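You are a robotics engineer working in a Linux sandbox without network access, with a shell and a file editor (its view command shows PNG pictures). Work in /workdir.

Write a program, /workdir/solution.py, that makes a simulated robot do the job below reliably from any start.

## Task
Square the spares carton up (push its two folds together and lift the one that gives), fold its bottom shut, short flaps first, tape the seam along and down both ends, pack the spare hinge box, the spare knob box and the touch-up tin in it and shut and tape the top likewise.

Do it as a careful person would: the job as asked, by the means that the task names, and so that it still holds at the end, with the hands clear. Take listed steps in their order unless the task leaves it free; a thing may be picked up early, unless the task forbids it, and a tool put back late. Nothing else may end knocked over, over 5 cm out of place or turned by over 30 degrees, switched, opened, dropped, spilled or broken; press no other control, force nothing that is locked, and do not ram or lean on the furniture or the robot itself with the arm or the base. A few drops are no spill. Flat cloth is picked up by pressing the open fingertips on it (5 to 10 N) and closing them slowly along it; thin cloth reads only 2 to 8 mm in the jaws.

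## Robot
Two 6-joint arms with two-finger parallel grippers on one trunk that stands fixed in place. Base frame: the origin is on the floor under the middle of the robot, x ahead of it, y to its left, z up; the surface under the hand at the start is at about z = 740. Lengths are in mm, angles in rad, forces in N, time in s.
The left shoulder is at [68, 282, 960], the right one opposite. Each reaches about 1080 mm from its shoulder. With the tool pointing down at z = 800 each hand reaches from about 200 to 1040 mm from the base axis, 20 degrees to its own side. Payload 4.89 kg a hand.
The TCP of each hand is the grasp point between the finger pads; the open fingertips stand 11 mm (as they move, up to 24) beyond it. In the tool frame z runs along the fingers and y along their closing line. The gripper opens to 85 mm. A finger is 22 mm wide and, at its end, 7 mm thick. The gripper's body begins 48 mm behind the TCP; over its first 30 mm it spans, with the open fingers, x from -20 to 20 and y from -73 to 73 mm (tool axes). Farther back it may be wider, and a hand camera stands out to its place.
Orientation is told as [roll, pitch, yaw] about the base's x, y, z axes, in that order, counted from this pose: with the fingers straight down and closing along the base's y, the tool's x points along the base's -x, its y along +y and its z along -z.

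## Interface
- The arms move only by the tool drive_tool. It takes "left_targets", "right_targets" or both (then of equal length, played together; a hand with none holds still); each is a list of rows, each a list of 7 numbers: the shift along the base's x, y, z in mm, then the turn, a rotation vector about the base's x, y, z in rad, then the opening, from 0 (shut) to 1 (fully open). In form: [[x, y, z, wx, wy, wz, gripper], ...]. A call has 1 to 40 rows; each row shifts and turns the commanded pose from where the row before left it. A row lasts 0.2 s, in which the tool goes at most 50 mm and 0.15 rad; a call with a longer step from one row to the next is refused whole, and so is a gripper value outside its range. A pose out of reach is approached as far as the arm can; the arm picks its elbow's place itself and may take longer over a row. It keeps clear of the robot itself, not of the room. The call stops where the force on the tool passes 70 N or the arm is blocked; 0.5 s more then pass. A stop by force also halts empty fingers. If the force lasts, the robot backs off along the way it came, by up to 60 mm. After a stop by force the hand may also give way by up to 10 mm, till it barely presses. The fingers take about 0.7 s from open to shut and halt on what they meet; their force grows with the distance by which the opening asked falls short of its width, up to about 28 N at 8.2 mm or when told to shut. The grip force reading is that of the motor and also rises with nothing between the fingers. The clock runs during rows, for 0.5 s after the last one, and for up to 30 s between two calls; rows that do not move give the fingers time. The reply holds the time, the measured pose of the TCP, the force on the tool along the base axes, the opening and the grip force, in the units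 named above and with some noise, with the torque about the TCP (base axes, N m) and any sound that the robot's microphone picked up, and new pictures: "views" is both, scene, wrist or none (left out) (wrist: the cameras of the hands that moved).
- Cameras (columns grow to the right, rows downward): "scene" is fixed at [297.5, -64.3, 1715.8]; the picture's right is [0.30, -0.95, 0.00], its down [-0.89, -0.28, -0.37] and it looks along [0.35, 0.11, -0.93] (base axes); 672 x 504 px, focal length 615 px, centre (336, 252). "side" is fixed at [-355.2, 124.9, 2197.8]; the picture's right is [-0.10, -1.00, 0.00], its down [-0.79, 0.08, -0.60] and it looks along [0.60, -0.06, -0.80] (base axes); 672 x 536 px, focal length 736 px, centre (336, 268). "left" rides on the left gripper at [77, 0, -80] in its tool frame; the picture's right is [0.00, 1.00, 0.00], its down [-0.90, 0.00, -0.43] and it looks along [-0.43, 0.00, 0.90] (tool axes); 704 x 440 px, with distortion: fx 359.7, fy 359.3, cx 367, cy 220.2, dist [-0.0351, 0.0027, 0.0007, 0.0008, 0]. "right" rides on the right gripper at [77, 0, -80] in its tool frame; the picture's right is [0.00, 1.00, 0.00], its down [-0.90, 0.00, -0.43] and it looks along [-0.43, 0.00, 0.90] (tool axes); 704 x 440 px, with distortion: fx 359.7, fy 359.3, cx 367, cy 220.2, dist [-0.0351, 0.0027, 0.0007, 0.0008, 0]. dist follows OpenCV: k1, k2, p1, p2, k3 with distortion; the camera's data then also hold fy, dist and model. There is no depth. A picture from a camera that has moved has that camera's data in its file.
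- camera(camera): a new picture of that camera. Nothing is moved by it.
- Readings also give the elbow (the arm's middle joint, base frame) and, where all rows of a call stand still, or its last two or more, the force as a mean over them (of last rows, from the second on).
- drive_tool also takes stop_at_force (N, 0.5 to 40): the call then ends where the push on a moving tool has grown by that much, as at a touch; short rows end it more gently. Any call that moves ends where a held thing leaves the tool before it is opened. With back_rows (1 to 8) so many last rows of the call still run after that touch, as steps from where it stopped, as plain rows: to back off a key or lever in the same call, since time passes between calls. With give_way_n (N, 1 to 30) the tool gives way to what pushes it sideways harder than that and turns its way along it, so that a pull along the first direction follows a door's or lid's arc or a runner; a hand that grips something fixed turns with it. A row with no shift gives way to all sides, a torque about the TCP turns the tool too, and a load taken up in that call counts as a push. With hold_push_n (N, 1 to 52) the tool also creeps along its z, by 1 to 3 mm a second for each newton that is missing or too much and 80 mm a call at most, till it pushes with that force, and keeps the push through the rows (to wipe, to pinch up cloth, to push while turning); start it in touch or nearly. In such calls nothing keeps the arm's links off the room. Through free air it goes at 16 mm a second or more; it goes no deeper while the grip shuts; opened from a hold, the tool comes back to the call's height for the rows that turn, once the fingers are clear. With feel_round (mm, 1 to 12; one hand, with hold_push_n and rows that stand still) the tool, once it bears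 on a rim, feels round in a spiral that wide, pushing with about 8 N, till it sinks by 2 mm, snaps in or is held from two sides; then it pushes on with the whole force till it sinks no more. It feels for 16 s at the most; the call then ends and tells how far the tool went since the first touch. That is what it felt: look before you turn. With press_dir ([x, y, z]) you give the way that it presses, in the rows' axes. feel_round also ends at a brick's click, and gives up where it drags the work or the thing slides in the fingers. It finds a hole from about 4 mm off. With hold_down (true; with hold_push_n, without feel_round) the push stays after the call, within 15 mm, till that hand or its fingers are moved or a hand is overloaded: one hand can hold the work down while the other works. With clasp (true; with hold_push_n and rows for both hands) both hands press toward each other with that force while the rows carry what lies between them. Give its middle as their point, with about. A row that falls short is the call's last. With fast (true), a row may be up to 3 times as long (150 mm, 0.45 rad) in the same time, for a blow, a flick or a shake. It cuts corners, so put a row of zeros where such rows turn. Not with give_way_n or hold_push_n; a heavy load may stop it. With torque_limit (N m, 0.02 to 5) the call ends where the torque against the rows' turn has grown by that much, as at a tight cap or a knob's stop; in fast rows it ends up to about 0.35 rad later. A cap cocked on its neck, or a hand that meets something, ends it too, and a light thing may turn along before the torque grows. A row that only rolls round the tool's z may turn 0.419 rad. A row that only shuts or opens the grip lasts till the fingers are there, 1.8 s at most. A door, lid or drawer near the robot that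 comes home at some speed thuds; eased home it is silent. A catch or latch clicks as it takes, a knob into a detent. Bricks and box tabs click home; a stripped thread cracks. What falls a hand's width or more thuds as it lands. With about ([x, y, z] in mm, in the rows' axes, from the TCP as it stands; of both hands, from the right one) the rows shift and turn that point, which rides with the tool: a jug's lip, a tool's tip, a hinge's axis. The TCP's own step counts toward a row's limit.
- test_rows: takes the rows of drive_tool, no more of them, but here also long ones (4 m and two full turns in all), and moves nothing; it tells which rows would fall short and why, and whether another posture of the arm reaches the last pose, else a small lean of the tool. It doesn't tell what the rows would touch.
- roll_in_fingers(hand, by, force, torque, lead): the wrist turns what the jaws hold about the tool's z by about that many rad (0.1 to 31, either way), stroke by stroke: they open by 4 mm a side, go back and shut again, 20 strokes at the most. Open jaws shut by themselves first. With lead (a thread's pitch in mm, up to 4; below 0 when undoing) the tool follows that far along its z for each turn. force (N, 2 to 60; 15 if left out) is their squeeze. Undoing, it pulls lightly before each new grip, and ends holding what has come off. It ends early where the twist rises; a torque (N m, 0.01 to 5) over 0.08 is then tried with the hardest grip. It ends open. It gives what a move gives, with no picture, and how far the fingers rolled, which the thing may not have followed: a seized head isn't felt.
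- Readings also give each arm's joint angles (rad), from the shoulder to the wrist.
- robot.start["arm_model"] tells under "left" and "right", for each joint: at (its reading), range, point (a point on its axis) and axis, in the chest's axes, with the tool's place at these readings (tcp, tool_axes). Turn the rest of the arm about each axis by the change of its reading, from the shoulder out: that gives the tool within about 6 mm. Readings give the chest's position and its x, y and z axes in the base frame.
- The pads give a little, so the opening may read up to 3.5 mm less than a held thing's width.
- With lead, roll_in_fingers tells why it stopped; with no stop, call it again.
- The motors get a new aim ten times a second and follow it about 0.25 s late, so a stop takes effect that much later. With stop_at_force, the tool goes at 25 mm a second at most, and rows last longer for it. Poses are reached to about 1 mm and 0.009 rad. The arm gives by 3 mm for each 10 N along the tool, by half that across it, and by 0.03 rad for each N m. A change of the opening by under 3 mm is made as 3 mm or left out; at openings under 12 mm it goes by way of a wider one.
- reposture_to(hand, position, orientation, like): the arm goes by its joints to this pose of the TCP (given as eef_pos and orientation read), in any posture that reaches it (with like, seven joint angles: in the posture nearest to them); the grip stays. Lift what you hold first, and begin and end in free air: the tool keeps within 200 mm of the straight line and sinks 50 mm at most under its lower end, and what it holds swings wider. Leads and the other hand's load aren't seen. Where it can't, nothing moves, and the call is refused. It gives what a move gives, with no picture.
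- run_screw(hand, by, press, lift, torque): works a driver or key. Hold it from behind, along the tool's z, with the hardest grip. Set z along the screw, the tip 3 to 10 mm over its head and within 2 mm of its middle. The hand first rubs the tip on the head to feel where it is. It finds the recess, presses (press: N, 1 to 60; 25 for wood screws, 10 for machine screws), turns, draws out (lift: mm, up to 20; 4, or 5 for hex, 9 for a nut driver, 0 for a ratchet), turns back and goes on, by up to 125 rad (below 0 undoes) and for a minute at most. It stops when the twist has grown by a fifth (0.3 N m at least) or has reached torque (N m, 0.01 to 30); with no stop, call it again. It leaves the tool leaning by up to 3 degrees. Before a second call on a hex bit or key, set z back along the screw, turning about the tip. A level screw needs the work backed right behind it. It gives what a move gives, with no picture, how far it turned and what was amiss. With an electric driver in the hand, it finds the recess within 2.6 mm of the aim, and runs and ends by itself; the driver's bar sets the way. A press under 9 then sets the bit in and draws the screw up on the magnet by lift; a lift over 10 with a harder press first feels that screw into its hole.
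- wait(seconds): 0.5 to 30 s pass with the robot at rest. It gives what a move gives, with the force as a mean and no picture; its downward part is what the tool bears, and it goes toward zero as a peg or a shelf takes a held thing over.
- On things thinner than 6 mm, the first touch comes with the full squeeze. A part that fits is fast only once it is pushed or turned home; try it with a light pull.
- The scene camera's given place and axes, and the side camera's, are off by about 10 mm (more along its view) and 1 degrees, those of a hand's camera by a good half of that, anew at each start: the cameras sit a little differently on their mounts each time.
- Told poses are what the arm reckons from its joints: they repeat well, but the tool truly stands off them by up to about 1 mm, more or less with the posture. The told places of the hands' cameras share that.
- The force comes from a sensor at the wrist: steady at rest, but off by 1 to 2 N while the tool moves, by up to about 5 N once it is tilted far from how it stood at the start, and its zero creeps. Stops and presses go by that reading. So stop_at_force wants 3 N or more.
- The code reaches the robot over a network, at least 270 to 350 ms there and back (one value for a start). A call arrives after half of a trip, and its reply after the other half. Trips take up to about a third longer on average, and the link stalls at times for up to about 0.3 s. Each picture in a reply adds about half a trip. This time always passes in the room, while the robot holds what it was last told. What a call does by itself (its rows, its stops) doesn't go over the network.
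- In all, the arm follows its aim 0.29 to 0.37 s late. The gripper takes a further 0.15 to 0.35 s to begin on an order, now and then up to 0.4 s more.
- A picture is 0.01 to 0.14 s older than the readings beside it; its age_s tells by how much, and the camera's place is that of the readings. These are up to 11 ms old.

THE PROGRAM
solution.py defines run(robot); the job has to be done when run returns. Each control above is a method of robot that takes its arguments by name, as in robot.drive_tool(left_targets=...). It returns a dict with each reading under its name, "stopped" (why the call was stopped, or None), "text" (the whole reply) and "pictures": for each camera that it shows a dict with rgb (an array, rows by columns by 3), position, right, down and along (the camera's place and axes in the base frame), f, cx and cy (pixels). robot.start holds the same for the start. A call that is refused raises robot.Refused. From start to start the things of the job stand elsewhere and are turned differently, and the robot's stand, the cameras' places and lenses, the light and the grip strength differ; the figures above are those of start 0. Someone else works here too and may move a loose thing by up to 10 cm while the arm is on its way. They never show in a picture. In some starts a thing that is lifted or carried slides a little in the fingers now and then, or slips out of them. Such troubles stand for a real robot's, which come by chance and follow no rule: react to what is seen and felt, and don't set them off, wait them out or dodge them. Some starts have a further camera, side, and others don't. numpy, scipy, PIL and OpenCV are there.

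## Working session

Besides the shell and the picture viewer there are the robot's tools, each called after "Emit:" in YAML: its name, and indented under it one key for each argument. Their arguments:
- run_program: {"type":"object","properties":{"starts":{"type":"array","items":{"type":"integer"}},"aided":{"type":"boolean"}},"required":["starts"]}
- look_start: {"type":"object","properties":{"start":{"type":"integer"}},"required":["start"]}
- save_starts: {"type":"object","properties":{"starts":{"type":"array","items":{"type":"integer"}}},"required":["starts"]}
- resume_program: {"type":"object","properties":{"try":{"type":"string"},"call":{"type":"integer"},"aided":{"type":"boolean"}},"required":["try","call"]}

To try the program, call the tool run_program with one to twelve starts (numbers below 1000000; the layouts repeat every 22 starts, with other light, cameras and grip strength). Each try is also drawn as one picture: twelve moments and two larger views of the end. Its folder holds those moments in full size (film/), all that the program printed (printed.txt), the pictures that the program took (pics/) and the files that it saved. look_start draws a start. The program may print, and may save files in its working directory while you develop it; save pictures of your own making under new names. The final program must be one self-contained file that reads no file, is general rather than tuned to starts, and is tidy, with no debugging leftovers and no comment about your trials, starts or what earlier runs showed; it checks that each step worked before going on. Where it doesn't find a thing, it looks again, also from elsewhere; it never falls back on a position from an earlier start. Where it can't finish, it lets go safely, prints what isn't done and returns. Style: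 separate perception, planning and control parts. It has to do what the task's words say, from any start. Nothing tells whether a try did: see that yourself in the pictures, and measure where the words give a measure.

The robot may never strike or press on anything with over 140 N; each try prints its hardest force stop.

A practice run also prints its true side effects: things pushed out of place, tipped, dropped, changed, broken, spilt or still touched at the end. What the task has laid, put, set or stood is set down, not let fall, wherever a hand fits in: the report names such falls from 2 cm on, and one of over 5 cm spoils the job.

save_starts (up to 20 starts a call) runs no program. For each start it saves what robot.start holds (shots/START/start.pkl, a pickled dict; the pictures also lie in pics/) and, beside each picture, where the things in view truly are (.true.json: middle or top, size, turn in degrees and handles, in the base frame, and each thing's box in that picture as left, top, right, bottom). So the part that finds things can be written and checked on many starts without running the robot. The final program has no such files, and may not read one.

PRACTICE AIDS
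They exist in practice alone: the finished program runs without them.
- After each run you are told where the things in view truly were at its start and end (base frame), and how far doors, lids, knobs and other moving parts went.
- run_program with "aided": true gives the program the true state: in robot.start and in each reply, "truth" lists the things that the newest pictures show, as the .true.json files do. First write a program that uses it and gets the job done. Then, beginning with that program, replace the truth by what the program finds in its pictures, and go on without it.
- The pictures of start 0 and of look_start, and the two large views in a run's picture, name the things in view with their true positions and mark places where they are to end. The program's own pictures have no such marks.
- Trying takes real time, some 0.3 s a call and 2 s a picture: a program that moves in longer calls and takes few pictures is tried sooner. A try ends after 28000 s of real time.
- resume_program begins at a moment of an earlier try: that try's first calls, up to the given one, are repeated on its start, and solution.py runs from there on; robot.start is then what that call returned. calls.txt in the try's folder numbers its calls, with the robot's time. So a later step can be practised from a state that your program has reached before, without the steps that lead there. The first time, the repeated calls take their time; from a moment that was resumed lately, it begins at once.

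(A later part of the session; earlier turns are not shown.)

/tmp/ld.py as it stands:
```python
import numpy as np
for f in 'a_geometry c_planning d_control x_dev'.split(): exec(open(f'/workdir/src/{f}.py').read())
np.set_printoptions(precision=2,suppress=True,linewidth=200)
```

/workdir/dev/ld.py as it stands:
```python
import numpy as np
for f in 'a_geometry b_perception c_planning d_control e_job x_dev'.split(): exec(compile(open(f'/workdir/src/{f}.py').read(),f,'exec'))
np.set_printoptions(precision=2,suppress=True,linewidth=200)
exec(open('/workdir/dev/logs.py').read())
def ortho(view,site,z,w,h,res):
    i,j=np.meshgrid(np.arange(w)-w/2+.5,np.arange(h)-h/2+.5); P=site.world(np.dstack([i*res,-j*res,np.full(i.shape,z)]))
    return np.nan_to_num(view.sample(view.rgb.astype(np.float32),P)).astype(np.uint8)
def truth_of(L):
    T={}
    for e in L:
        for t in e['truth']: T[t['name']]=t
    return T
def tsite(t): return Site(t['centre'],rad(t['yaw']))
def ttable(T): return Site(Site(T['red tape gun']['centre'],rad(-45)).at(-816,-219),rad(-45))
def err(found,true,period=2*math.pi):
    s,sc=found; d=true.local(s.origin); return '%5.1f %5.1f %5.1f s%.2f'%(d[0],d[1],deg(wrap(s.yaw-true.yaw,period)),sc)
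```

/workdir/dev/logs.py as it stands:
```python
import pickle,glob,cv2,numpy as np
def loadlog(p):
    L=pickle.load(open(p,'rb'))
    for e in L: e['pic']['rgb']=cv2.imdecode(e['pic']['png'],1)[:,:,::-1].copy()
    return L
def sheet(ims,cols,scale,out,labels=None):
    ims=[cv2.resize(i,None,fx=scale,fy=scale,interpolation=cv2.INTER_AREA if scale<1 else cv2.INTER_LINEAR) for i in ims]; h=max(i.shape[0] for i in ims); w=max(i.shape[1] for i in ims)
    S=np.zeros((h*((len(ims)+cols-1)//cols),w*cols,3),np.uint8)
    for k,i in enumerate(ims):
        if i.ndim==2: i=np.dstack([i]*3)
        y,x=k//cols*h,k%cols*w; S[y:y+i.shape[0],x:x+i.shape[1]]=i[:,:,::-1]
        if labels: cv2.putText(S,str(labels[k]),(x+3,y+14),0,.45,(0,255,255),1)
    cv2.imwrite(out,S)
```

Emit:
run_program:
  starts: [3,12,61,63,65,44]
  aided: true

```text
start 3: the program ran to its end; ended at 660 s after 184 calls; force stops 0; side effects: none; picture: runs/042_start3/film.png
truly, at the start (base frame, mm): spares carton middle [670.0, -300.0, 742.0], turned -45.0 degrees; spare hinge box middle [544.0, 25.0, 760.0], turned 167.0 degrees; spares carton inside top [639.0, -332.0, 828.0], turned -45.0 degrees; spare knob box middle [535.0, -149.0, 760.0], turned 44.0 degrees; touch-up tin middle [621.0, 141.0, 761.0], turned -90.0 degrees; spares carton left bottom flap middle [582.0, -339.0, 749.0], turned to 0.0 degrees (shut 90.0, open 0.0); spares carton front bottom flap middle [604.0, -367.0, 742.0], turned to 0.0 degrees (shut 90.0, open 0.0); spares carton left wall middle [645.0, -275.0, 749.0], turned to 2.0 degrees (shut 90.0, open 0.0); spares carton back bottom flap middle [724.0, -487.0, 752.0], turned to 0.0 degrees (shut 90.0, open 0.0); spares carton left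 top flap middle [709.0, -212.0, 749.0], turned to 0.0 degrees (shut 90.0, open 0.0); spares carton front top flap middle [737.0, -234.0, 742.0], turned to 0.0 degrees (shut 90.0, open 0.0); spares carton back wall middle [790.0, -421.0, 752.0], turned to 178.0 degrees (shut 90.0, open 0.0); carton leaflet middle [882.0, -36.0, 873.0], turned -41.0 degrees; spares carton back top flap middle [857.0, -354.0, 752.0], turned to 0.0 degrees (shut 90.0, open 0.0)
truly, at the end (base frame, mm): spares carton middle [515.0, -226.0, 876.0], turned -49.0 degrees; spare hinge box middle [490.0, 519.0, 914.0], turned 175.0 degrees; spares carton inside top [581.0, -169.0, 921.0], turned -49.0 degrees; spare knob box middle [772.0, 289.0, 760.0], turned -45.0 degrees; touch-up tin middle [835.0, 353.0, 761.0], turned -135.0 degrees; carton leaflet middle [883.0, -36.0, 873.0], turned -41.0 degrees; spares carton front bottom flap middle [538.0, -206.0, 958.0], turned to 44.4 degrees (shut 90.0, open 0.0); spares carton back bottom flap middle [625.0, -134.0, 958.0], turned to 44.2 degrees (shut 90.0, open 0.0); spares carton back wall middle [648.0, -114.0, 876.0], turned to 90.9 degrees (shut 90.0, open 0.0); spares carton right bottom flap middle [633.0, -229.0, 924.0], turned to 88.6 degrees (shut 90.0, open 0.0); spares carton left bottom flap middle [529.0, -111.0, 924.0], turned to 89.6 degrees (shut 90.0, open 0.0)
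truly, parts that move: spares carton left bottom flap turns from 90 (shut) to 0 (open) degrees: 0 at the start, 0 to 164.1 on the way, 89.6 at the end; spares carton front bottom flap turns from 90 (shut) to 0 (open) degrees: 0 at the start, 0 to 86.1 on the way, 44.4 at the end; spares carton left wall turns from 90 (shut) to 0 (open) degrees: 2 at the start, 2 to 127.4 on the way, 89.1 at the end; spares carton back bottom flap turns from 90 (shut) to 0 (open) degrees: 0 at the start, 0 to 85.8 on the way, 44.2 at the end; spares carton left top flap turns from 90 (shut) to 0 (open) degrees: 0 at the start, 0 to 0 on the way, -0 at the end; spares carton front top flap turns from 90 (shut) to 0 (open) degrees: 0 at the start, 0 to 0.6 on the way, 0.6 at the end; spares carton back wall turns from 90 (shut) to 0 (open) degrees: 178 at the start, 52.6 to 178 on the way, 90.9 at the end; spares carton back top flap turns from 90 (shut) to 0 (open) degrees: 0 at the start, -0.1 to 1.4 on the way, 1.2 at the end
Trouble in the step 'clear the working space': a held thing left the fingers. #54
Trouble in the step 'tape its bottom': a held thing left the fingers. #143
Trouble in the step 'tape its bottom': the tape gun was not found. #158
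Trouble in the step 'tape its bottom': the tape gun was not found. #171
Trouble in the step 'tape its bottom': the tape gun was not found. #184
GAVE UP at 7 tape its bottom
calls 184 real 794

start 12: the program ran to its end; ended at 1426 s after 511 calls; force stops 0; side effects: none; picture: runs/042_start12/film.png
truly, at the start (base frame, mm): spares carton middle [755.0, -87.0, 742.0], turned -56.0 degrees; spare hinge box middle [656.0, 209.0, 760.0], turned 153.0 degrees; spares carton inside top [718.0, -113.0, 828.0], turned -56.0 degrees; spare knob box middle [605.0, 52.0, 760.0], turned 60.0 degrees; touch-up tin middle [750.0, 133.0, 761.0], turned -92.0 degrees; spares carton left bottom flap middle [661.0, -109.0, 749.0], turned to 0.0 degrees (shut 90.0, open 0.0); spares carton front bottom flap middle [677.0, -140.0, 742.0], turned to 0.0 degrees (shut 90.0, open 0.0); spares carton left wall middle [735.0, -58.0, 749.0], turned to 2.0 degrees (shut 90.0, open 0.0); spares carton back bottom flap middle [773.0, -281.0, 752.0], turned to 0.0 degrees (shut 90.0, open 0.0); spares carton right bottom flap middle [796.0, -308.0, 745.0], turned to -0.0 degrees (shut 90.0, open 0.0); spares carton back wall middle [851.0, -228.0, 752.0], turned to 178.0 degrees (shut 90.0, open 0.0); spares carton left top flap middle [810.0, -8.0, 749.0], turned to 0.0 degrees (shut 90.0, open 0.0)
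truly, at the end (base frame, mm): spares carton middle [671.0, 77.0, 792.0], turned -38.0 degrees; spare hinge box middle [598.0, -16.0, 763.0], turned 52.0 degrees; spares carton inside top [617.0, 9.0, 748.0], turned -38.0 degrees; spare knob box middle [596.0, -18.0, 803.0], turned 52.0 degrees; touch-up tin middle [647.0, 48.0, 764.0], turned -87.0 degrees
truly, parts that move: spares carton left bottom flap turns from 90 (shut) to 0 (open) degrees: 0 at the start, 0 to 163.3 on the way, 89.7 at the end; spares carton front bottom flap turns from 90 (shut) to 0 (open) degrees: 0 at the start, 0 to 90.3 on the way, 90 at the end; spares carton left wall turns from 90 (shut) to 0 (open) degrees: 2 at the start, 2 to 127.4 on the way, 88.1 at the end; spares carton back bottom flap turns from 90 (shut) to 0 (open) degrees: 0 at the start, 0 to 90.3 on the way, 90 at the end; spares carton right bottom flap turns from 90 (shut) to 0 (open) degrees: -0 at the start, -0 to 164.7 on the way, 89.7 at the end; spares carton back wall turns from 90 (shut) to 0 (open) degrees: 178 at the start, 52.6 to 178 on the way, 91.9 at the end; spares carton left top flap turns from 90 (shut) to 0 (open) degrees: 0 at the start, 0 to 166.3 on the way, 90.3 at the end; spares carton front top flap turns from 90 (shut) to 0 (open) degrees: 0 at the start, 0 to 90.3 on the way, 90.3 at the end
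Trouble in the step 'pack the touch-up tin': the touch-up tin is not between the fingers. #355
DONE
calls 511 real 2030

start 61: the program ran to its end; ended at 1399 s after 495 calls; force stops 0; side effects: none; picture: runs/042_start61/film.png
truly, at the start (base frame, mm): spares carton middle [767.0, -131.0, 742.0], turned -45.0 degrees; spare hinge box middle [539.0, -69.0, 760.0], turned 27.0 degrees; spares carton inside top [736.0, -162.0, 828.0], turned -45.0 degrees; spare knob box middle [619.0, 11.0, 760.0], turned 145.0 degrees; touch-up tin middle [629.0, 192.0, 761.0], turned -15.0 degrees; spares carton back bottom flap middle [821.0, -317.0, 752.0], turned to 0.0 degrees (shut 90.0, open 0.0); spares carton front bottom flap middle [701.0, -197.0, 742.0], turned to 0.0 degrees (shut 90.0, open 0.0); spares carton left bottom flap middle [679.0, -170.0, 749.0], turned to 0.0 degrees (shut 90.0, open 0.0); spares carton right bottom flap middle [849.0, -339.0, 745.0], turned to -0.0 degrees (shut 90.0, open 0.0); spares carton back wall middle [887.0, -251.0, 752.0], turned to 178.0 degrees (shut 90.0, open 0.0); spares carton left wall middle [742.0, -106.0, 749.0], turned to 2.0 degrees (shut 90.0, open 0.0); spares carton right wall middle [912.0, -276.0, 745.0], turned to 2.0 degrees (shut 90.0, open 0.0); spares carton back top flap middle [954.0, -185.0, 752.0], turned to 0.0 degrees (shut 90.0, open 0.0)
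truly, at the end (base frame, mm): spares carton middle [636.0, 44.0, 792.0], turned -38.0 degrees; spare hinge box middle [561.0, -51.0, 763.0], turned -127.0 degrees; spares carton inside top [582.0, -25.0, 748.0], turned -38.0 degrees; spare knob box middle [562.0, -46.0, 803.0], turned -129.0 degrees; touch-up tin middle [611.0, 17.0, 764.0], turned 23.0 degrees
truly, parts that move: spares carton back bottom flap turns from 90 (shut) to 0 (open) degrees: 0 at the start, 0 to 90.3 on the way, 90 at the end; spares carton front bottom flap turns from 90 (shut) to 0 (open) degrees: 0 at the start, 0 to 90.3 on the way, 90 at the end; spares carton left bottom flap turns from 90 (shut) to 0 (open) degrees: 0 at the start, 0 to 160.9 on the way, 89.7 at the end; spares carton right bottom flap turns from 90 (shut) to 0 (open) degrees: -0 at the start, -0 to 166.9 on the way, 89.7 at the end; spares carton back wall turns from 90 (shut) to 0 (open) degrees: 178 at the start, 52 to 178 on the way, 90.2 at the end; spares carton left wall turns from 90 (shut) to 0 (open) degrees: 2 at the start, 2 to 128 on the way, 89.8 at the end; spares carton right wall turns from 90 (shut) to 0 (open) degrees: 2 at the start, 2 to 128 on the way, 89.8 at the end; spares carton back top flap turns from 90 (shut) to 0 (open) degrees: 0 at the start, 0 to 90.3 on the way, 90.1 at the end
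DONE
calls 495 real 1936

start 63: the program ran to its end; ended at 243 s after 65 calls; force stops 0; side effects: none; picture: runs/042_start63/film.png
truly, at the start (base frame, mm): spares carton middle [725.0, -196.0, 742.0], turned -31.0 degrees; spare hinge box middle [559.0, -52.0, 760.0], turned 135.0 degrees; spares carton inside top [703.0, -234.0, 828.0], turned -31.0 degrees; spare knob box middle [613.0, 51.0, 760.0], turned -45.0 degrees; touch-up tin middle [799.0, 3.0, 761.0], turned -61.0 degrees; spares carton left bottom flap middle [649.0, -255.0, 749.0], turned to 0.0 degrees (shut 90.0, open 0.0); spares carton front bottom flap middle [677.0, -277.0, 742.0], turned to 0.0 degrees (shut 90.0, open 0.0); spares carton left wall middle [695.0, -178.0, 749.0], turned to 2.0 degrees (shut 90.0, open 0.0); spares carton left top flap middle [741.0, -101.0, 749.0], turned to 0.0 degrees (shut 90.0, open 0.0); spares carton back bottom flap middle [823.0, -364.0, 752.0], turned to 0.0 degrees (shut 90.0, open 0.0); spares carton front top flap middle [773.0, -116.0, 742.0], turned to 0.0 degrees (shut 90.0, open 0.0); spares carton back wall middle [871.0, -283.0, 752.0], turned to 178.0 degrees (shut 90.0, open 0.0)
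truly, at the end (base frame, mm): spares carton middle [725.0, -196.0, 742.0], turned -31.0 degrees; spare hinge box middle [559.0, -52.0, 760.0], turned 135.0 degrees; spares carton inside top [703.0, -234.0, 828.0], turned -31.0 degrees; spare knob box middle [613.0, 51.0, 760.0], turned -45.0 degrees; touch-up tin middle [799.0, 3.0, 761.0], turned -61.0 degrees; red tape gun middle [1082.0, -433.0, 769.0], turned 55.0 degrees; spares carton right wall middle [902.0, -301.0, 745.0], turned to 2.0 degrees (shut 90.0, open 0.0); spares carton right bottom flap middle [855.0, -378.0, 745.0], turned to -0.0 degrees (shut 90.0, open 0.0); spares carton back wall middle [871.0, -283.0, 752.0], turned to 178.0 degrees (shut 90.0, open 0.0); spares carton back bottom flap middle [823.0, -364.0, 752.0], turned to 0.0 degrees (shut 90.0, open 0.0); spares carton right top flap middle [948.0, -224.0, 745.0], turned to -0.0 degrees (shut 90.0, open 0.0); spares carton back top flap middle [919.0, -203.0, 752.0], turned to 0.0 degrees (shut 90.0, open 0.0)
truly, parts that move: spares carton left bottom flap turns from 90 (shut) to 0 (open) degrees: 0 at the start, 0 to 0 on the way, 0 at the end; spares carton front bottom flap turns from 90 (shut) to 0 (open) degrees: 0 at the start, 0 to 0 on the way, 0 at the end; spares carton left wall turns from 90 (shut) to 0 (open) degrees: 2 at the start, 2 to 2 on the way, 2 at the end; spares carton left top flap turns from 90 (shut) to 0 (open) degrees: 0 at the start, 0 to 0 on the way, 0 at the end; spares carton back bottom flap turns from 90 (shut) to 0 (open) degrees: 0 at the start, 0 to 0 on the way, 0 at the end; spares carton front top flap turns from 90 (shut) to 0 (open) degrees: 0 at the start, 0 to 0 on the way, 0 at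 the end; spares carton back wall turns from 90 (shut) to 0 (open) degrees: 178 at the start, 178 to 178 on the way, 178 at the end; spares carton back top flap turns from 90 (shut) to 0 (open) degrees: 0 at the start, 0 to 0 on the way, 0 at the end
Trouble in the step 'clear the working space': the touch-up tin was not found. #45
Trouble in the step 'clear the working space': the touch-up tin was not found. #55
Trouble in the step 'clear the working space': the touch-up tin was not found. #65
GAVE UP at 1 clear the working space
calls 65 real 340

start 65: the program ran to its end; ended at 206 s after 63 calls; force stops 0; side effects: sp knobs is still touched; picture: runs/042_start65/film.png
truly, at the start (base frame, mm): spares carton middle [781.0, -109.0, 742.0], turned -45.0 degrees; spare hinge box middle [542.0, -15.0, 760.0], turned 33.0 degrees; spares carton inside top [750.0, -141.0, 828.0], turned -45.0 degrees; spare knob box middle [586.0, 193.0, 760.0], turned 154.0 degrees; touch-up tin middle [669.0, 122.0, 761.0], turned -83.0 degrees; spares carton left bottom flap middle [693.0, -147.0, 749.0], turned to 0.0 degrees (shut 90.0, open 0.0); spares carton front bottom flap middle [715.0, -175.0, 742.0], turned to 0.0 degrees (shut 90.0, open 0.0); spares carton left wall middle [757.0, -84.0, 749.0], turned to 2.0 degrees (shut 90.0, open 0.0); spares carton back bottom flap middle [834.0, -296.0, 752.0], turned to 0.0 degrees (shut 90.0, open 0.0); carton leaflet middle [987.0, 94.0, 873.0], turned -41.0 degrees
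truly, at the end (base frame, mm): spares carton middle [781.0, -109.0, 742.0], turned -45.0 degrees; spare hinge box middle [542.0, -15.0, 760.0], turned 33.0 degrees; spares carton inside top [750.0, -141.0, 828.0], turned -45.0 degrees; spare knob box middle [872.0, 460.0, 802.0], turned 135.0 degrees; touch-up tin middle [863.0, 455.0, 761.0], turned -166.0 degrees; walnut top rail middle [1111.0, 664.0, 746.0], turned 135.0 degrees; walnut top rail middle [1142.0, 633.0, 746.0], turned 135.0 degrees; light divider middle [1184.0, 591.0, 773.0], turned 135.0 degrees; dark divider middle [1210.0, 565.0, 773.0], turned 135.0 degrees; light divider middle [1236.0, 539.0, 773.0], turned 135.0 degrees; carton leaflet middle [987.0, 94.0, 873.0], turned -41.0 degrees; dark divider middle [1262.0, 513.0, 773.0], turned 135.0 degrees; right bar cabinet top drawer middle [533.0, 749.0, 767.0], slid to 0.0 (shut 0.0, open 460.0)
truly, parts that move: spares carton left bottom flap turns from 90 (shut) to 0 (open) degrees: 0 at the start, 0 to 0 on the way, 0 at the end; spares carton front bottom flap turns from 90 (shut) to 0 (open) degrees: 0 at the start, 0 to 0 on the way, 0 at the end; spares carton left wall turns from 90 (shut) to 0 (open) degrees: 2 at the start, 2 to 2 on the way, 2 at the end; spares carton back bottom flap turns from 90 (shut) to 0 (open) degrees: 0 at the start, 0 to 0 on the way, 0 at the end; spares carton left top flap turns from 90 (shut) to 0 (open) degrees: 0 at the start, 0 to 0 on the way, 0 at the end; spares carton front top flap turns from 90 (shut) to 0 (open) degrees: 0 at the start, 0 to 0 on the way, 0 at the end; spares carton back wall turns from 90 (shut) to 0 (open) degrees: 178 at the start, 178 to 178 on the way, 178 at the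 end; spares carton back top flap turns from 90 (shut) to 0 (open) degrees: 0 at the start, 0 to 0 on the way, 0 at the end
Trouble in the step 'clear the working space': a held thing left the fingers. #43
Trouble in the step 'clear the working space': the spare knob box did not come down on the table. #54
Trouble in letting go: the spare knob box did not come down on the table. #57
Trouble in letting go: the spare knob box did not come down on the table. #60
Trouble in letting go: the spare knob box did not come down on the table. #63
GAVE UP at 1 clear the working space
calls 63 real 289

start 44: the program ran to its end; ended at 1748 s after 655 calls; force stops 0; side effects: none; picture: runs/042_start44/film.png
truly, at the start (base frame, mm): spares carton middle [661.0, -25.0, 742.0], turned -45.0 degrees; spare hinge box middle [373.0, 82.0, 760.0], turned -129.0 degrees; spares carton inside top [630.0, -56.0, 828.0], turned -45.0 degrees; spare knob box middle [511.0, 282.0, 760.0], turned -81.0 degrees; touch-up tin middle [511.0, 137.0, 761.0], turned 68.0 degrees; spares carton back bottom flap middle [715.0, -211.0, 752.0], turned to 0.0 degrees (shut 90.0, open 0.0); spares carton back wall middle [781.0, -145.0, 752.0], turned to 178.0 degrees (shut 90.0, open 0.0); spares carton front bottom flap middle [595.0, -91.0, 742.0], turned to 0.0 degrees (shut 90.0, open 0.0); spares carton left bottom flap middle [573.0, -64.0, 749.0], turned to 0.0 degrees (shut 90.0, open 0.0); spares carton back top flap middle [848.0, -79.0, 752.0], turned to 0.0 degrees (shut 90.0, open 0.0); spares carton left wall middle [636.0, 0.0, 749.0], turned to 2.0 degrees (shut 90.0, open 0.0); red tape gun middle [976.0, -327.0, 769.0], turned 55.0 degrees; spares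 carton front top flap middle [727.0, 42.0, 742.0], turned to 0.0 degrees (shut 90.0, open 0.0); spares carton left top flap middle [700.0, 64.0, 749.0], turned to 0.0 degrees (shut 90.0, open 0.0); carton leaflet middle [925.0, 119.0, 873.0], turned -45.0 degrees
truly, at the end (base frame, mm): spares carton middle [658.0, 17.0, 792.0], turned -37.0 degrees; spare hinge box middle [586.0, -78.0, 763.0], turned -127.0 degrees; spares carton inside top [605.0, -52.0, 748.0], turned -37.0 degrees; spare knob box middle [586.0, -77.0, 803.0], turned -127.0 degrees; touch-up tin middle [638.0, -10.0, 764.0], turned 172.0 degrees; carton leaflet middle [925.0, 119.0, 873.0], turned -45.0 degrees
truly, parts that move: spares carton back bottom flap turns from 90 (shut) to 0 (open) degrees: 0 at the start, 0 to 90.3 on the way, 90 at the end; spares carton back wall turns from 90 (shut) to 0 (open) degrees: 178 at the start, 51.8 to 178 on the way, 90.7 at the end; spares carton front bottom flap turns from 90 (shut) to 0 (open) degrees: 0 at the start, 0 to 90.3 on the way, 90 at the end; spares carton left bottom flap turns from 90 (shut) to 0 (open) degrees: 0 at the start, 0 to 163.5 on the way, 89.7 at the end; spares carton back top flap turns from 90 (shut) to 0 (open) degrees: 0 at the start, 0 to 90.3 on the way, 90.1 at the end; spares carton left wall turns from 90 (shut) to 0 (open) degrees: 2 at the start, 2 to 128.2 on the way, 89.3 at the end; spares carton front top flap turns from 90 (shut) to 0 (open) degrees: 0 at the start, 0 to 90.3 on the way, 90.3 at the end; spares carton left top flap turns from 90 (shut) to 0 (open) degrees: 0 at the start, 0 to 163 on the way, 90 at the end
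Trouble in the step 'clear the working space': a hand met something on its way in. #39
Trouble in the step 'clear the working space': a held thing left the fingers. #61
Trouble in the step 'tape its top': the tape is missing on the left end. #507
Trouble in the step 'tape its top': the tape is missing on the left end. #625
Trouble in the step 'tape its top': a held thing left the fingers. #638
Trouble in the step 'tape its top': the tape gun was not found. #655
GAVE UP at 14 tape its top
calls 655 real 2535
```

```bash
cd /workdir; for s in 3 65; do echo "=== $s"; grep -v "roll \[" runs/042_start$s/out.txt | cut -c1-230 | grep -v "squeeze\|clasp\|over #\|down True\|short\|long"; done
```

```text
=== 3
STEP 0 look round #0 t0 real0
table [296.9 -81. ] -44.9 s0.58
table [285.  -74.7] -45.4 s0.40
  survey spare hinge box [544.   24.9] 167 s0.83 err [-0.   0.1] -0.1 z20 t0
  survey spare knob box [ 533.6 -148.7] 44 s0.80 err [-0.8  1.2] 0.3 z20 t0
  survey touch-up tin [619.7 139.8] -45 s0.58 err [ 1.2 -1.3] 0.0 z21 t0
  survey tape gun [1011.4 -505.5] 55 s0.93 err [-1.8 -1.8] 0.0 z29 t0
  survey carton [ 669.4 -300. ] -45 s0.43 err [-0.4 -0.4] -0.2 z2 t0
errors [-1.6  7.  -3.2  2.1  6.  -2.3] [-1.1  1.3  7.6  4.6  8.  -5.7]
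table [283.6 -70.8] -45.0 [819.9 209.1  29. ] A [ 524.  -113.3] -72 B [ 580.6 -169.9] -49
STEP 1 clear the working space #34 t92 real206
  close touch-up tin [621.5 140.3] -45 s0.70 err [0.7 0.5] 0.0 z21 t0
  grip #40 |l F[-1.3 -0.4  0.7] w51.9 |r F[0.2 0.5 0.3] w85.1 
  put True 0.4 #44 |l F[-0.6 -0.9  1.2] w51.9 |r F[1.3 0.1 0.1] w85.1 
STEP 2 clear the working space #46 t157 real256
  close spare hinge box [543.3  24.7] 167 s0.85 err [0.6 0.4] 0.1 z20 t0
  grip #51 |l F[-0.6 -0.1 -0.3] w53.2 |r F[0.2 0.8 0. ] w85.1 
    STOP #54 stopped in row 29 (left hand): the held thing left the tool; the commanded pose is now the measured one [ 525.   512.7 1129.1] [ 429.4 -520.2 1169.7] 49.3 85.1 t184
    HEARD #54 thud
!! Trouble in the step 'clear the working space': a held thing left the fingers.
  close spare knob box [ 534.6 -150. ] 44 s0.93 err [-1.  -0.4] -0.4 z20 t0
  grip #59 |l F[0.3 0.  0.5] w51.3 |r F[0.1 0.4 0.2] w85.1 
  put True 0.3 #64 |l F[ 0.  -0.1 -1.1] w51.3 |r F[0.6 0.  0.3] w85.1 
STEP 3 clear the working space #66 t222 real321
STEP 4 square the carton up #66 t222 real321
  close carton [ 669.4 -300.5] -45 s0.67 err [-0.1 -0.7] -0.2 z2 t0
  pinch #72 |l F[-3.   0.5 -0.1] w34.3 |r F[ 3.2 -0.2 -0.1] w34.1 
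  close carton [ 523.6 -111.5] -72 s0.66 err [-0.6 -0.3] -0.2 z2 t0
  100 #88 |l F[-2.2 -2.1 -0.5] w34.1 |r F[1.4 0.9 4.1] w34.1 
  130 #90 |l F[-0.3 -0.4 -0.2] w34.1 |r F[-1.2 -1.   3.7] w33.7 
  carton tube65 #95 [-9.7 -0.4] 0.1 s0.68 true [-1.1  1.2  2. ] y0.1 t0 lw=63
STEP 5 stand it bottom up #95 t315 real453
  carton UPTURNED_OPEN #108 [-0.4 -2.9] 1.9 s0.78 true [ -4.3 -85.8 136. ] y-0.9 t90 lw=88
STEP 6 fold its bottom shut #108 t353 real494
  carton UPTURNED_OPEN #121 [-0.1 -0.2] -0.1 s0.84 true [ -0.4 -86.1 136. ] y0.1 t90 lw=89
  carton UPTURNED_FOLDED #134 [ 0.1 -0.2] 0.2 s0.81 true [ -0.8 -85.9 136. ] y-0.1 t90 bbf=44 fbf=44 lbf=90 lw=89 rbf=89
STEP 7 tape its bottom #134 t423 real570
  close tape gun [1013.2 -504.2] 55 s0.82 err [ 0.3 -2.5] 0.0 z29 t0
  gun #139 |l F[0.3 0.2 0.1] w85.1 |r F[ 0.4 -1.7  0.2] w23.1 
  carton UPTURNED_FOLDED #142 [ 1.9 -0.3] 0.0 s0.90 true [ -2.8 -85.6 136. ] y-0.1 t90 bbf=44 fbf=44 lbf=90 lw=89 rbf=89
    STOP #143 stopped in row 40 (right hand): the held thing left the tool; the commanded pose is now the measured one [ 467.3  -40.3 1137.4] [ 794.2 -251.9 1296.3] 85.1 0.0 t468
    HEARD #143 thud
!! Trouble in the step 'tape its bottom': a held thing left the fingers.
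  carton UPTURNED_FOLDED #146 [-1.7  0.6] -0.2 s0.74 true [ -0.7 -86.2 136. ] y0.1 t90 bbf=44 fbf=44 lbf=90 lw=89 rbf=89
  close tape gun [ 806.2 -191.5] -180 s0.31 err [ 31.6 -11.6] 65.0 z87 t90
  lookout tape gun [ 705.2 -289.2] -135 s0.06 err [-14.3 121.2] 110.1 z87 t90
  lookout tape gun [ 834.1 -270.1] -59 s0.33 err [-51.5  -3.7] -174.0 z87 t90
  lookout tape gun [ 843.1 -239.4] 137 s0.30 err [-27.5 -24.8] 21.5 z87 t90
  lookout tape gun [998.5 389.8] -129 s0.03 err [ 477.1 -431.6] 116.3 z87 t90
!! Trouble in the step 'tape its bottom': the tape gun was not found.
  carton UPTURNED_FOLDED #161 [-0.4  0.2] -0.3 s0.74 true [  0.1 -86.4 136. ] y0.4 t90 bbf=44 fbf=44 lbf=90 lw=89 rbf=89
  lookout tape gun [ 805.5 -202.1] 131 s0.07 err [22.3 -6.5] 15.8 z87 t90
  lookout tape gun [ 834.3 -270.5] -59 s0.32 err [-51.9  -3.7] -173.8 z87 t90
  lookout tape gun [ 843.2 -239.2] 136 s0.30 err [-27.3 -25. ] 21.4 z87 t90
  lookout tape gun [965.9 418. ] -135 s0.03 err [ 516.5 -413.9] 110.2 z87 t90
!! Trouble in the step 'tape its bottom': the tape gun was not found.
  carton UPTURNED_FOLDED #174 [ 0.2 -0. ] 0.2 s0.74 true [ -0.5 -86.4 136. ] y0.1 t90 bbf=44 fbf=44 lbf=90 lw=89 rbf=89
  lookout tape gun [ 827.6 -254.2] -138 s0.06 err [-34.3  -4.5] 107.1 z87 t90
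  lookout tape gun [ 834.7 -270.7] -59 s0.32 err [-52.3  -4. ] -173.7 z87 t90
  lookout tape gun [ 844.2 -240.2] 137 s0.30 err [-28.6 -25.5] 21.6 z87 t90
  lookout tape gun [955.  427.5] -139 s0.03 err [ 529.7 -408. ] 105.7 z87 t90
!! Trouble in the step 'tape its bottom': the tape gun was not found.
=== 65
STEP 0 look round #0 t0 real0
table [323.8   5.5] -44.8 s0.69
table [318.9  34.9] -45.2 s0.46
  survey spare hinge box [542.  -14.3] 34 s0.89 err [0.4 0.6] 0.9 z20 t0
  survey spare knob box [586.1 194. ] 154 s0.80 err [ 0.4 -0.9] -0.2 z20 t0
  survey touch-up tin [670.5 122.5] -45 s0.70 err [-0.4  1.6] 0.0 z21 t0
  survey tape gun [1048.5 -397.9] 55 s0.77 err [ 0.1 -1.7] 0.1 z29 t0
  survey carton [ 781.5 -108.5] -45 s0.41 err [-0.   0.7] -0.4 z2 t0
errors [ 0.3 -1.   9.8 -1.3  0.2 -2.9] [ 6.9 -3.2 -8.1 -6.6 -2.1 -0. ]
table [319.9  35.4] -44.9 [820.4 206.6  29. ] A [602.9 -48.8] -72 B [602.9 -48.8] -37
STEP 1 clear the working space #34 t89 real171
  close touch-up tin [669.5 121.6] -45 s0.72 err [0.4 0.4] 0.0 z21 t0
  grip #40 |l F[-0.3 -0.7  0.1] w51.6 |r F[-0.2 -0.1  0.1] w85.2 
    STOP #43 stopped in row 26 (left hand): the held thing left the tool; the commanded pose is now the measured one [874.5 462.3 995.7] [ 429.7 -519.9 1170. ] 46.8 85.2 t148
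    HEARD #43 thud
!! Trouble in the step 'clear the working space': a held thing left the fingers.
  close spare knob box [584.7 193.3] 154 s0.66 err [1.3 0.3] -0.2 z20 t0
  grip #49 |l F[-0.5 -0.1  0.5] w51.1 |r F[ 0.1 -0.4 -0.1] w85.2 
  met 42.6 #54 |l F[ 0.1 -0.4  1.3] w51.1 |r F[-0.3 -0.3  0.2] w85.2 
!! Trouble in the step 'clear the working space': the spare knob box did not come down on the table.
  met 42.4 #57 |l F[-0.5 -0.6  1.5] w51.1 |r F[-0.1 -0.1  0.2] w85.2 
!! Trouble in letting go: the spare knob box did not come down on the table.
  met 42.4 #60 |l F[0.2 0.5 0.6] w51.1 |r F[ 0.3 -0.1  0.5] w85.2 
!! Trouble in letting go: the spare knob box did not come down on the table.
  met 42.1 #63 |l F[-0.4 -0.1  0.7] w51.1 |r F[ 0.6 -0.3  0.1] w85.2 
!! Trouble in letting go: the spare knob box did not come down on the table.
```

```bash
cd /workdir; echo "=== 63"; head -24 runs/042_start63/out.txt | cut -c1-200; echo "=== 44"; grep -n "STOP\|!!\|STEP\|tape the\|HEARD" runs/042_start44/out.txt | cut -c1-230
```

```text
=== 63
STEP 0 look round #0 t0 real0
table [347.2  -6. ] -44.6 s0.59
table [358.1   3.5] -45.2 s0.46
  survey spare hinge box [558.5 -52.8] 135 s0.86 err [-0.2  0.9] 0.2 z20 t0
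  survey spare knob box [611.3  50.7] -45 s0.85 err [-1.  -1.4] 0.1 z20 t0
  survey touch-up tin [1117.  -365.5] -45 s0.29 err [476.4  99.5] 0.0 z21 t0
  survey tape gun [1082.2 -433.4] 55 s0.78 err [-0.2 -0.4] 0.0 z29 t0
  survey carton [ 724.3 -196.1] -31 s0.41 err [-0.5 -0.5] 0.1 z2 t0
errors [  5.9  -8.4  -8.6 -11.   -3.2  -5.2] [-3.  -2.9  6.9 -1.2 -1.  -0.3]
table [354.1   0.2] -45.2 [820.4 211.1  29. ] A [608.4 -57.2] -79 B [580.2 -28.8] -37
STEP 1 clear the working space #35 t90 real224
  lookout touch-up tin [564.8 -69.6] -45 s0.28 err [ -50.1 -240. ] 0.0 z21 t0
  lookout touch-up tin [580.8 -83.3] -45 s0.27 err [ -30.3 -232.7] 0.0 z21 t0
  lookout touch-up tin [538.9 203.6] -45 s0.17 err [-301.6 -130.2] 0.0 z21 t0
  lookout touch-up tin [1117.3 -365.5] -45 s0.28 err [476.7  99.7] 0.0 z21 t0
!! Trouble in the step 'clear the working space': the touch-up tin was not found.
  lookout touch-up tin [564.5 -69.6] -45 s0.27 err [ -50.1 -240.3] 0.0 z21 t0
  lookout touch-up tin [799.6  -6.9] -45 s0.24 err [ 9.  -4.2] 0.0 z21 t0
  lookout touch-up tin [552.5 217.7] -45 s0.19 err [-307.3 -111.5] 0.0 z21 t0
  lookout touch-up tin [1117.1 -365.4] -45 s0.30 err [476.4  99.6] 0.0 z21 t0
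!! Trouble in the step 'clear the working space': the touch-up tin was not found.
  lookout touch-up tin [565.1 -70.1] -45 s0.28 err [ -49.5 -240. ] 0.0 z21 t0
  lookout touch-up tin [567.2 -70.7] -45 s0.25 err [ -47.9 -238.5] 0.0 z21 t0
  lookout touch-up tin [538.8 202.3] -45 s0.18 err [-300.5 -130.9] 0.0 z21 t0
=== 44
1:STEP 0 look round #0 t0 real0
11:STEP 1 clear the working space #34 t88 real213
13:!! Trouble in the step 'clear the working space': a hand met something on its way in.
18:STEP 2 clear the working space #53 t164 real276
21:    STOP #61 stopped in row 7 (left hand): the held thing left the tool; the commanded pose is now the measured one [676.7 384.2 853.5] [ 429.9 -520.5 1169.9] 47.2 85.1 t184
22:!! Trouble in the step 'clear the working space': a held thing left the fingers.
26:STEP 3 clear the working space #74 t226 real344
27:STEP 4 square the carton up #74 t226 real344
41:STEP 5 stand it bottom up #102 t312 real469
46:STEP 6 fold its bottom shut #115 t347 real508
56:STEP 7 tape its bottom #142 t415 real584
75:    STOP #184 stopped in row 3 (left hand): the held thing left the tool; the commanded pose is now the measured one [542.   -6.1 969.7] [ 746.  -159.6 1094.4] 68.0 23.2 t530
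110:    tape the right end [36 37 36 35 36 35 34 35]
111:    tape the top [51 45 41 38 40 40 42 42 42 43 44 45 45 45 44 43 42 43 41 41 43 44 46 40]
112:    tape the left end [26 28 26 26 25 24 25 11]
113:STEP 8 turn it over #254 t684 real1015
122:STEP 9 turn it over #281 t744 real1088
127:STEP 10 pack the spare hinge box #294 t775 real1126
136:STEP 11 pack the spare knob box #322 t858 real1211
142:STEP 12 pack the touch-up tin #339 t919 real1268
149:STEP 13 fold its top shut #359 t987 real1331
156:STEP 14 tape its top #375 t1035 real1382
175:    STOP #420 stopped in row 3 (left hand): the held thing left the tool; the commanded pose is now the measured one [541.   -4.2 884.4] [ 742.7 -162.1 1007.3] 68.0 23.2 t1156
210:    tape the right end [39 34 34 34 34 34 33 33]
211:    tape the top [54 45 41 38 39 40 40 40 42 42 43 45 45 45 45 42 41 40 37 34 28 25 25 22]
212:    tape the left end [32 32 30  3  0  0  0  2]
213:!! Trouble in the step 'tape its top': the tape is missing on the left end.
233:    STOP #556 stopped in row 3 (left hand): the held thing left the tool; the commanded pose is now the measured one [544.6  -5.4 885.6] [ 745.8 -162.3 1008.1] 68.4 23.2 t1476
268:    tape the right end [36 34 35 35 35 33 33 32]
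269:    tape the top [53 45 41 38 38 40 40 41 42 44 44 46 45 45 44 44 41 40 38 32 27 25 24 22]
270:    tape the left end [32 32 30  3  0  0  0  1]
271:!! Trouble in the step 'tape its top': the tape is missing on the left end.
276:    STOP #638 stopped in row 32 (right hand): the held thing left the tool; the commanded pose is now the measured one [467.5  51.8 974.8] [ 847.8 -184.1 1154.7] 85.1 0.0 t1677
277:    HEARD #638 thud
278:!! Trouble in the step 'tape its top': a held thing left the fingers.
285:!! Trouble in the step 'tape its top': the tape gun was not found.
```

```bash
cd /workdir; sed -n '276,290p' runs/042_start44/out.txt | cut -c1-200; sed -n '11,25p;190,212p' runs/042_start44/out.txt | cut -c1-160; cat > dev/pick.py <<'E'
import sys; exec(open('/workdir/dev/ld.py').read())
# usage: pick.py cols scale RUN:n RUN:n ...
ims=[];names=[];cache={}
for a in sys.argv[3:]:
    r,n=a.split(':'); L=cache.setdefault(r,None) or loadlog(f'/workdir/runs/{r}/log.pkl'); cache[r]=L
    e=min(L,key=lambda e:abs(e['n']-int(n))); ims.append(cv2.resize(e['pic']['rgb'],(704,440))); names.append(f"{r[4:]} {e['n']} {e['cam']} {e['tag']}")
sheet(ims,int(sys.argv[1]),float(sys.argv[2]),'/workdir/v/a.png',names)
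E
python3 dev/pick.py 3 0.7 042_start3:148 042_start3:154 042_start3:145 042_start44:640 042_start44:641 042_start44:644 042_start44:506 042_start63:38 042_start63:40
```

```text
    STOP #638 stopped in row 32 (right hand): the held thing left the tool; the commanded pose is now the measured one [467.5  51.8 974.8] [ 847.8 -184.1 1154.7] 85.1 0.0 t1677
    HEARD #638 thud
!! Trouble in the step 'tape its top': a held thing left the fingers.
  carton UPRIGHT_SHUT #642 [0.5 0.3] 0.2 s0.71 true [ 0.4 87.  52. ] y0.3 t90 bbf=90 btf=90 fbf=90 ftf=90 lbf=90 ltf=90 lw=89 rtf=90
  close tape gun [ 811.  -157.2] 81 s0.47 err [ 1.4 34.6] -0.3 z27 t176
  lookout tape gun [ 816.6 -338.7] -97 s0.26 err [-176.3   -6.3] -177.2 z27 t176
  lookout tape gun [804.3 -37.1] 72 s0.16 err [118.6  58.2] -8.2 z27 t176
  lookout tape gun [975.5   1.1] -70 s0.07 err [ 190.4 -109.2] -149.0 z27 t176
  lookout tape gun [957.  565.3] -133 s0.07 err [740.8  16.6] 147.5 z27 t176
!! Trouble in the step 'tape its top': the tape gun was not found.
STEP 1 clear the working space #34 t88 real213
  close spare knob box [510.2 283.1] -81 s0.88 err [-1.2 -0.7] 0.3 z20 t0
!! Trouble in the step 'clear the working space': a hand met something on its way in.
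  close spare knob box [563.4 312.2] -77 s0.72 err [-1.5 -1.3] 0.6 z20 t0
  close spare knob box [563.7 311.8] -78 s0.82 err [-1.  -1.1] 0.4 z20 t0
  grip #47 |l F[-0.1 -0.5  0.7] w51.1 |r F[-0.6 -0.   0.5] w85.1 
  put True 0.4 #51 |l F[-0.2 -0.6  2.1] w51.1 |r F[0.1 0.6 0.1] w85.1 
STEP 2 clear the working space #53 t164 real276
  close touch-up tin [510.1 136.8] -45 s0.72 err [-0.6  0.8] 0.0 z21 t0
  grip #58 |l F[-0.7 -0.8  1.1] w52.0 |r F[-0.4  0.6 -0.1] w85.1 
    STOP #61 stopped in row 7 (left hand): the held thing left the tool; the commanded pose is now the measured one [676.7 384.2 853.5] [ 429.9 -520.5 1169.9] 4
!! Trouble in the step 'clear the working space': a held thing left the fingers.
  close spare hinge box [373.5  83.4] -129 s0.73 err [-1.4 -0.5] 0.4 z20 t0
  grip #67 |l F[-0.8  0.1  2. ] w53.3 |r F[ 0.1 -0.1  0.7] w85.1 
  put True 0.2 #72 |l F[ 0.4 -0.2  0.7] w53.3 |r F[-0.4  0.8  0.5] w85.1 
    roll [-126.6  119.3] -10 [ -1.  -13.4] [ 0.5 -0.1] #455 
    roll [-131.   116.5] -10 [  1.2 -19.4] [0.5 0. ] #459 rip 
    roll [-133.8  112.1] -10 [  5.8 -24. ] [-1.5 -0.5] #463 
    roll [-135.5  103. ] -10 [  8.5 -25. ] [-2.8  0.3] #465 
    roll [-135.5   91. ] -10 [  9.5 -25. ] [-3.5  0.1] #466 
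    roll [-135.5   79. ] -10 [  9.8 -25. ] [-3.5  0.6] #467 
    roll [-135.5   67. ] -10 [ 10.2 -25. ] [-4.1  1. ] #468 snap, rip 
    roll [-135.5   55. ] -10 [ 10.2 -25. ] [-3.9  0. ] #469 
    roll [-135.5   43. ] -10 [ 10.2 -25. ] [-4.1  0.5] #470 rip 
    roll [-135.5   43. ] -7 [ 10.1 -25. ] [-10.3   2.1] #471 
    roll [-135.5   43. ] -4 [  7.7 -25. ] [-12.    3.7] #474 
    roll [-135.5   43. ] -1 [  5. -25.] [-12.9   5. ] #476 
    roll [-135.5   43. ] 2 [  0.3 -25. ] [-12.8   4.9] #480 
    roll [-135.5   43. ] 5 [ -4.2 -25. ] [-12.6   5.4] #483 
    roll [-135.5   43. ] 8 [ -8.8 -25. ] [-14.   8.] #486 
    roll [-135.5   43. ] 11 [-14. -25.] [-12.8   7.9] #490 
    roll [-135.5   43. ] 14 [-18.1 -25. ] [-13.7  10.1] #494 
  cut 14  #496 |l F[ 2.5 -2.1 12.6] w13.1 |r F[-5.1  2.2  3.6] w23.2 
  gun down 0.6 #502 |l F[-1.1 -1.6 -0.1] w13.1 |r F[ 0.1  0.5 -0.8] w23.2 
  carton UPRIGHT_SHUT #507 [3.2 0.9] 0.3 s0.74 true [ 0.5 87.6 52. ] y0.4 t90 bbf=90 btf=90 fbf=90 ftf=90 lbf=90 ltf=90 lw=89 rtf=90
    tape the right end [39 34 34 34 34 34 33 33]
    tape the top [54 45 41 38 39 40 40 40 42 42 43 45 45 45 45 42 41 40 37 34 28 25 25 22]
    tape the left end [32 32 30  3  0  0  0  2]
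```

View /workdir/v/a.png

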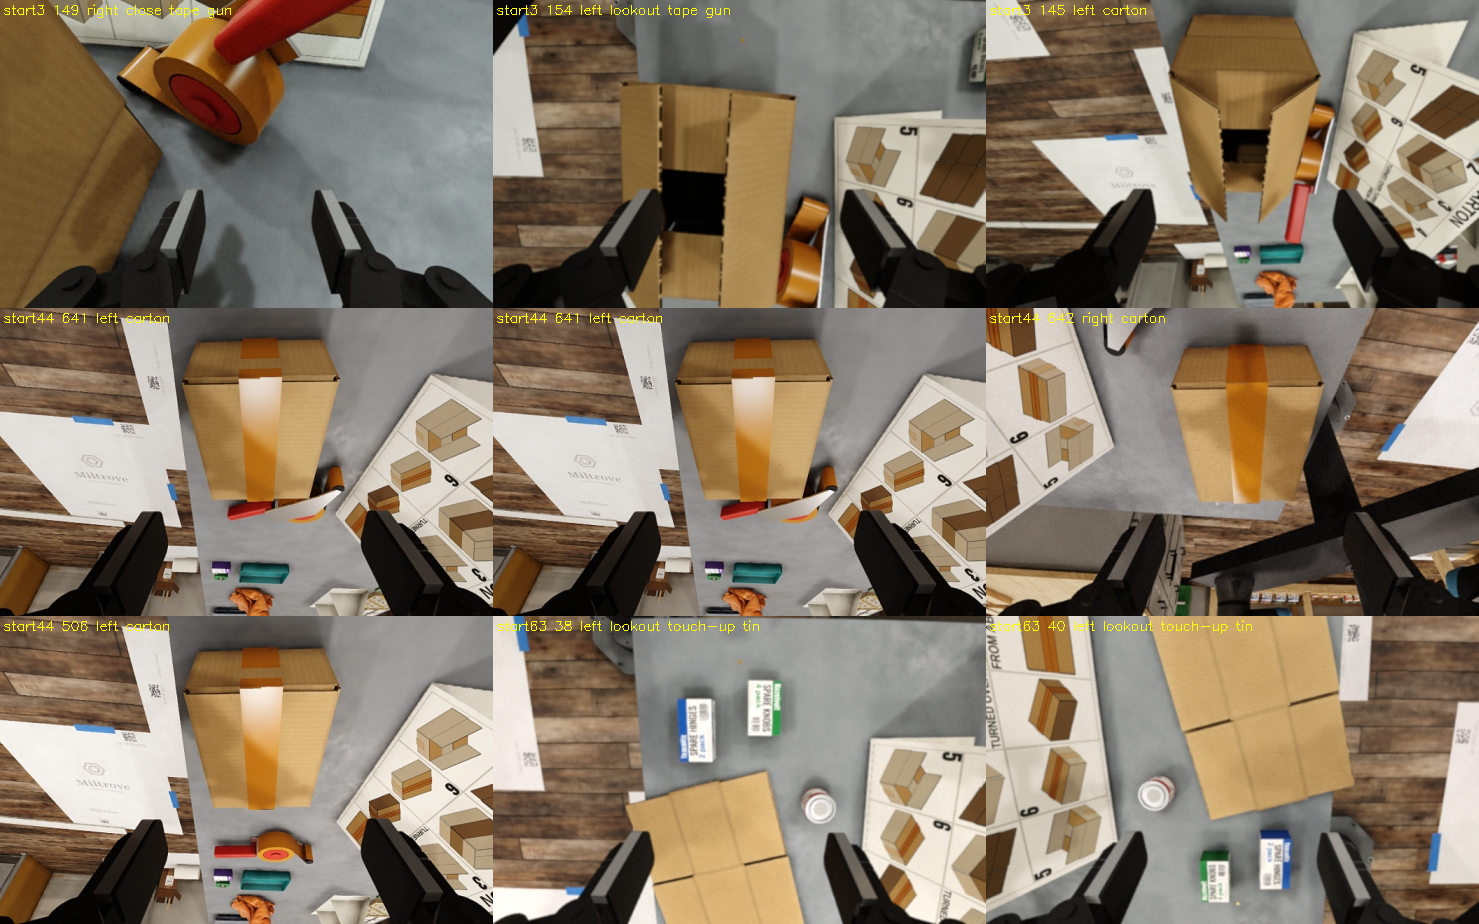

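```bash
cd /workdir; for s in 12 61 44; do echo "== $s"; grep "roll \[ *-1[123]\|  cut\|tape the left" runs/042_start$s/out.txt | sed 's/    roll //; s/ \+/ /g' | cut -c1-70 | head -$([ $s = 44 ] && echo 22 || echo 46) | paste - - | column -t -s $'\t'; done; grep -A12 "STEP 7" runs/042_start12/out.txt | cut -c1-150 | head -8; grep -B3 -A5 "!! Trouble" runs/042_start12/out.txt | cut -c1-150; python3 -c "import mujoco" 2>&1 | tail -1
```

```text
== 12
== 61
== 44
STEP 7 tape its bottom #142 t439 real625
  close tape gun [1117.3 -396.8] 55 s0.86 err [ 0.4 -0.1] 0.0 z29 t0
  gun #147 |l F[0.2 0.1 0.2] w85.1 |r F[0.2 1.5 2.5] w22.0 
  close tape gun [1081.2 -396.4] 46 s0.80 err [0.6 0.3] 0.5 z29 t0
  gun #154 |l F[-0.   0.4  0.4] w85.1 |r F[ 0.1 -1.2  4.2] w23.2 
  carton UPTURNED_FOLDED #157 [0.9 0.3] -0.1 s0.91 true [ -6.3 -86.7 136. ] y-0.4 t90 bbf=44 fbf=44 lbf=90 lw=88 rbf=90
  seam held -3.7 #164 |l F[-3.3 -1.5 18.1] w67.3 |r F[ 1.1 -0.  -4.8] w23.2 
    roll [135.5 136.5] 70 [-7.7 -3. ] [ 4.3 -0.9] #175 
  carton UPRIGHT_OPEN #348 [0.5 0.3] 0.1 s0.67 true [ 1.4 87.8 52. ] y0.0 t90 bbf=90 fbf=90 lbf=90 lw=88 rbf=90
  close touch-up tin [941.8 461. ] 135 s0.73 err [-0.7  0.2] 0.0 z21 t0
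  grip #354 |l F[-0.8 -0.9  0.4] w47.1 |r F[-0.3  0.2  0.4] w85.1 
!! Trouble in the step 'pack the touch-up tin': the touch-up tin is not between the fingers.
  carton UPRIGHT_OPEN #359 [-0.  -0.1] -0.1 s0.66 true [ 1.3 88.  52. ] y0.1 t90 bbf=90 fbf=90 lbf=90 lw=88 rbf=90
  close touch-up tin [885.8 418.2] 135 s0.72 err [-0.7  1. ] 0.0 z21 t0
  close touch-up tin [886.6 419.2] 135 s0.73 err [-1.6  0.1] 0.0 z21 t0
  grip #367 |l F[-1.  -0.2  0.2] w51.7 |r F[-0.3  0.  -0.1] w85.1 
  put True -0.6 #372 |l F[-1.6  0.7  1.8] w51.7 |r F[-0.2  0.2  0. ] w85.1 bash: column: command not found
bash: column: command not found
bash: column: command not found
```

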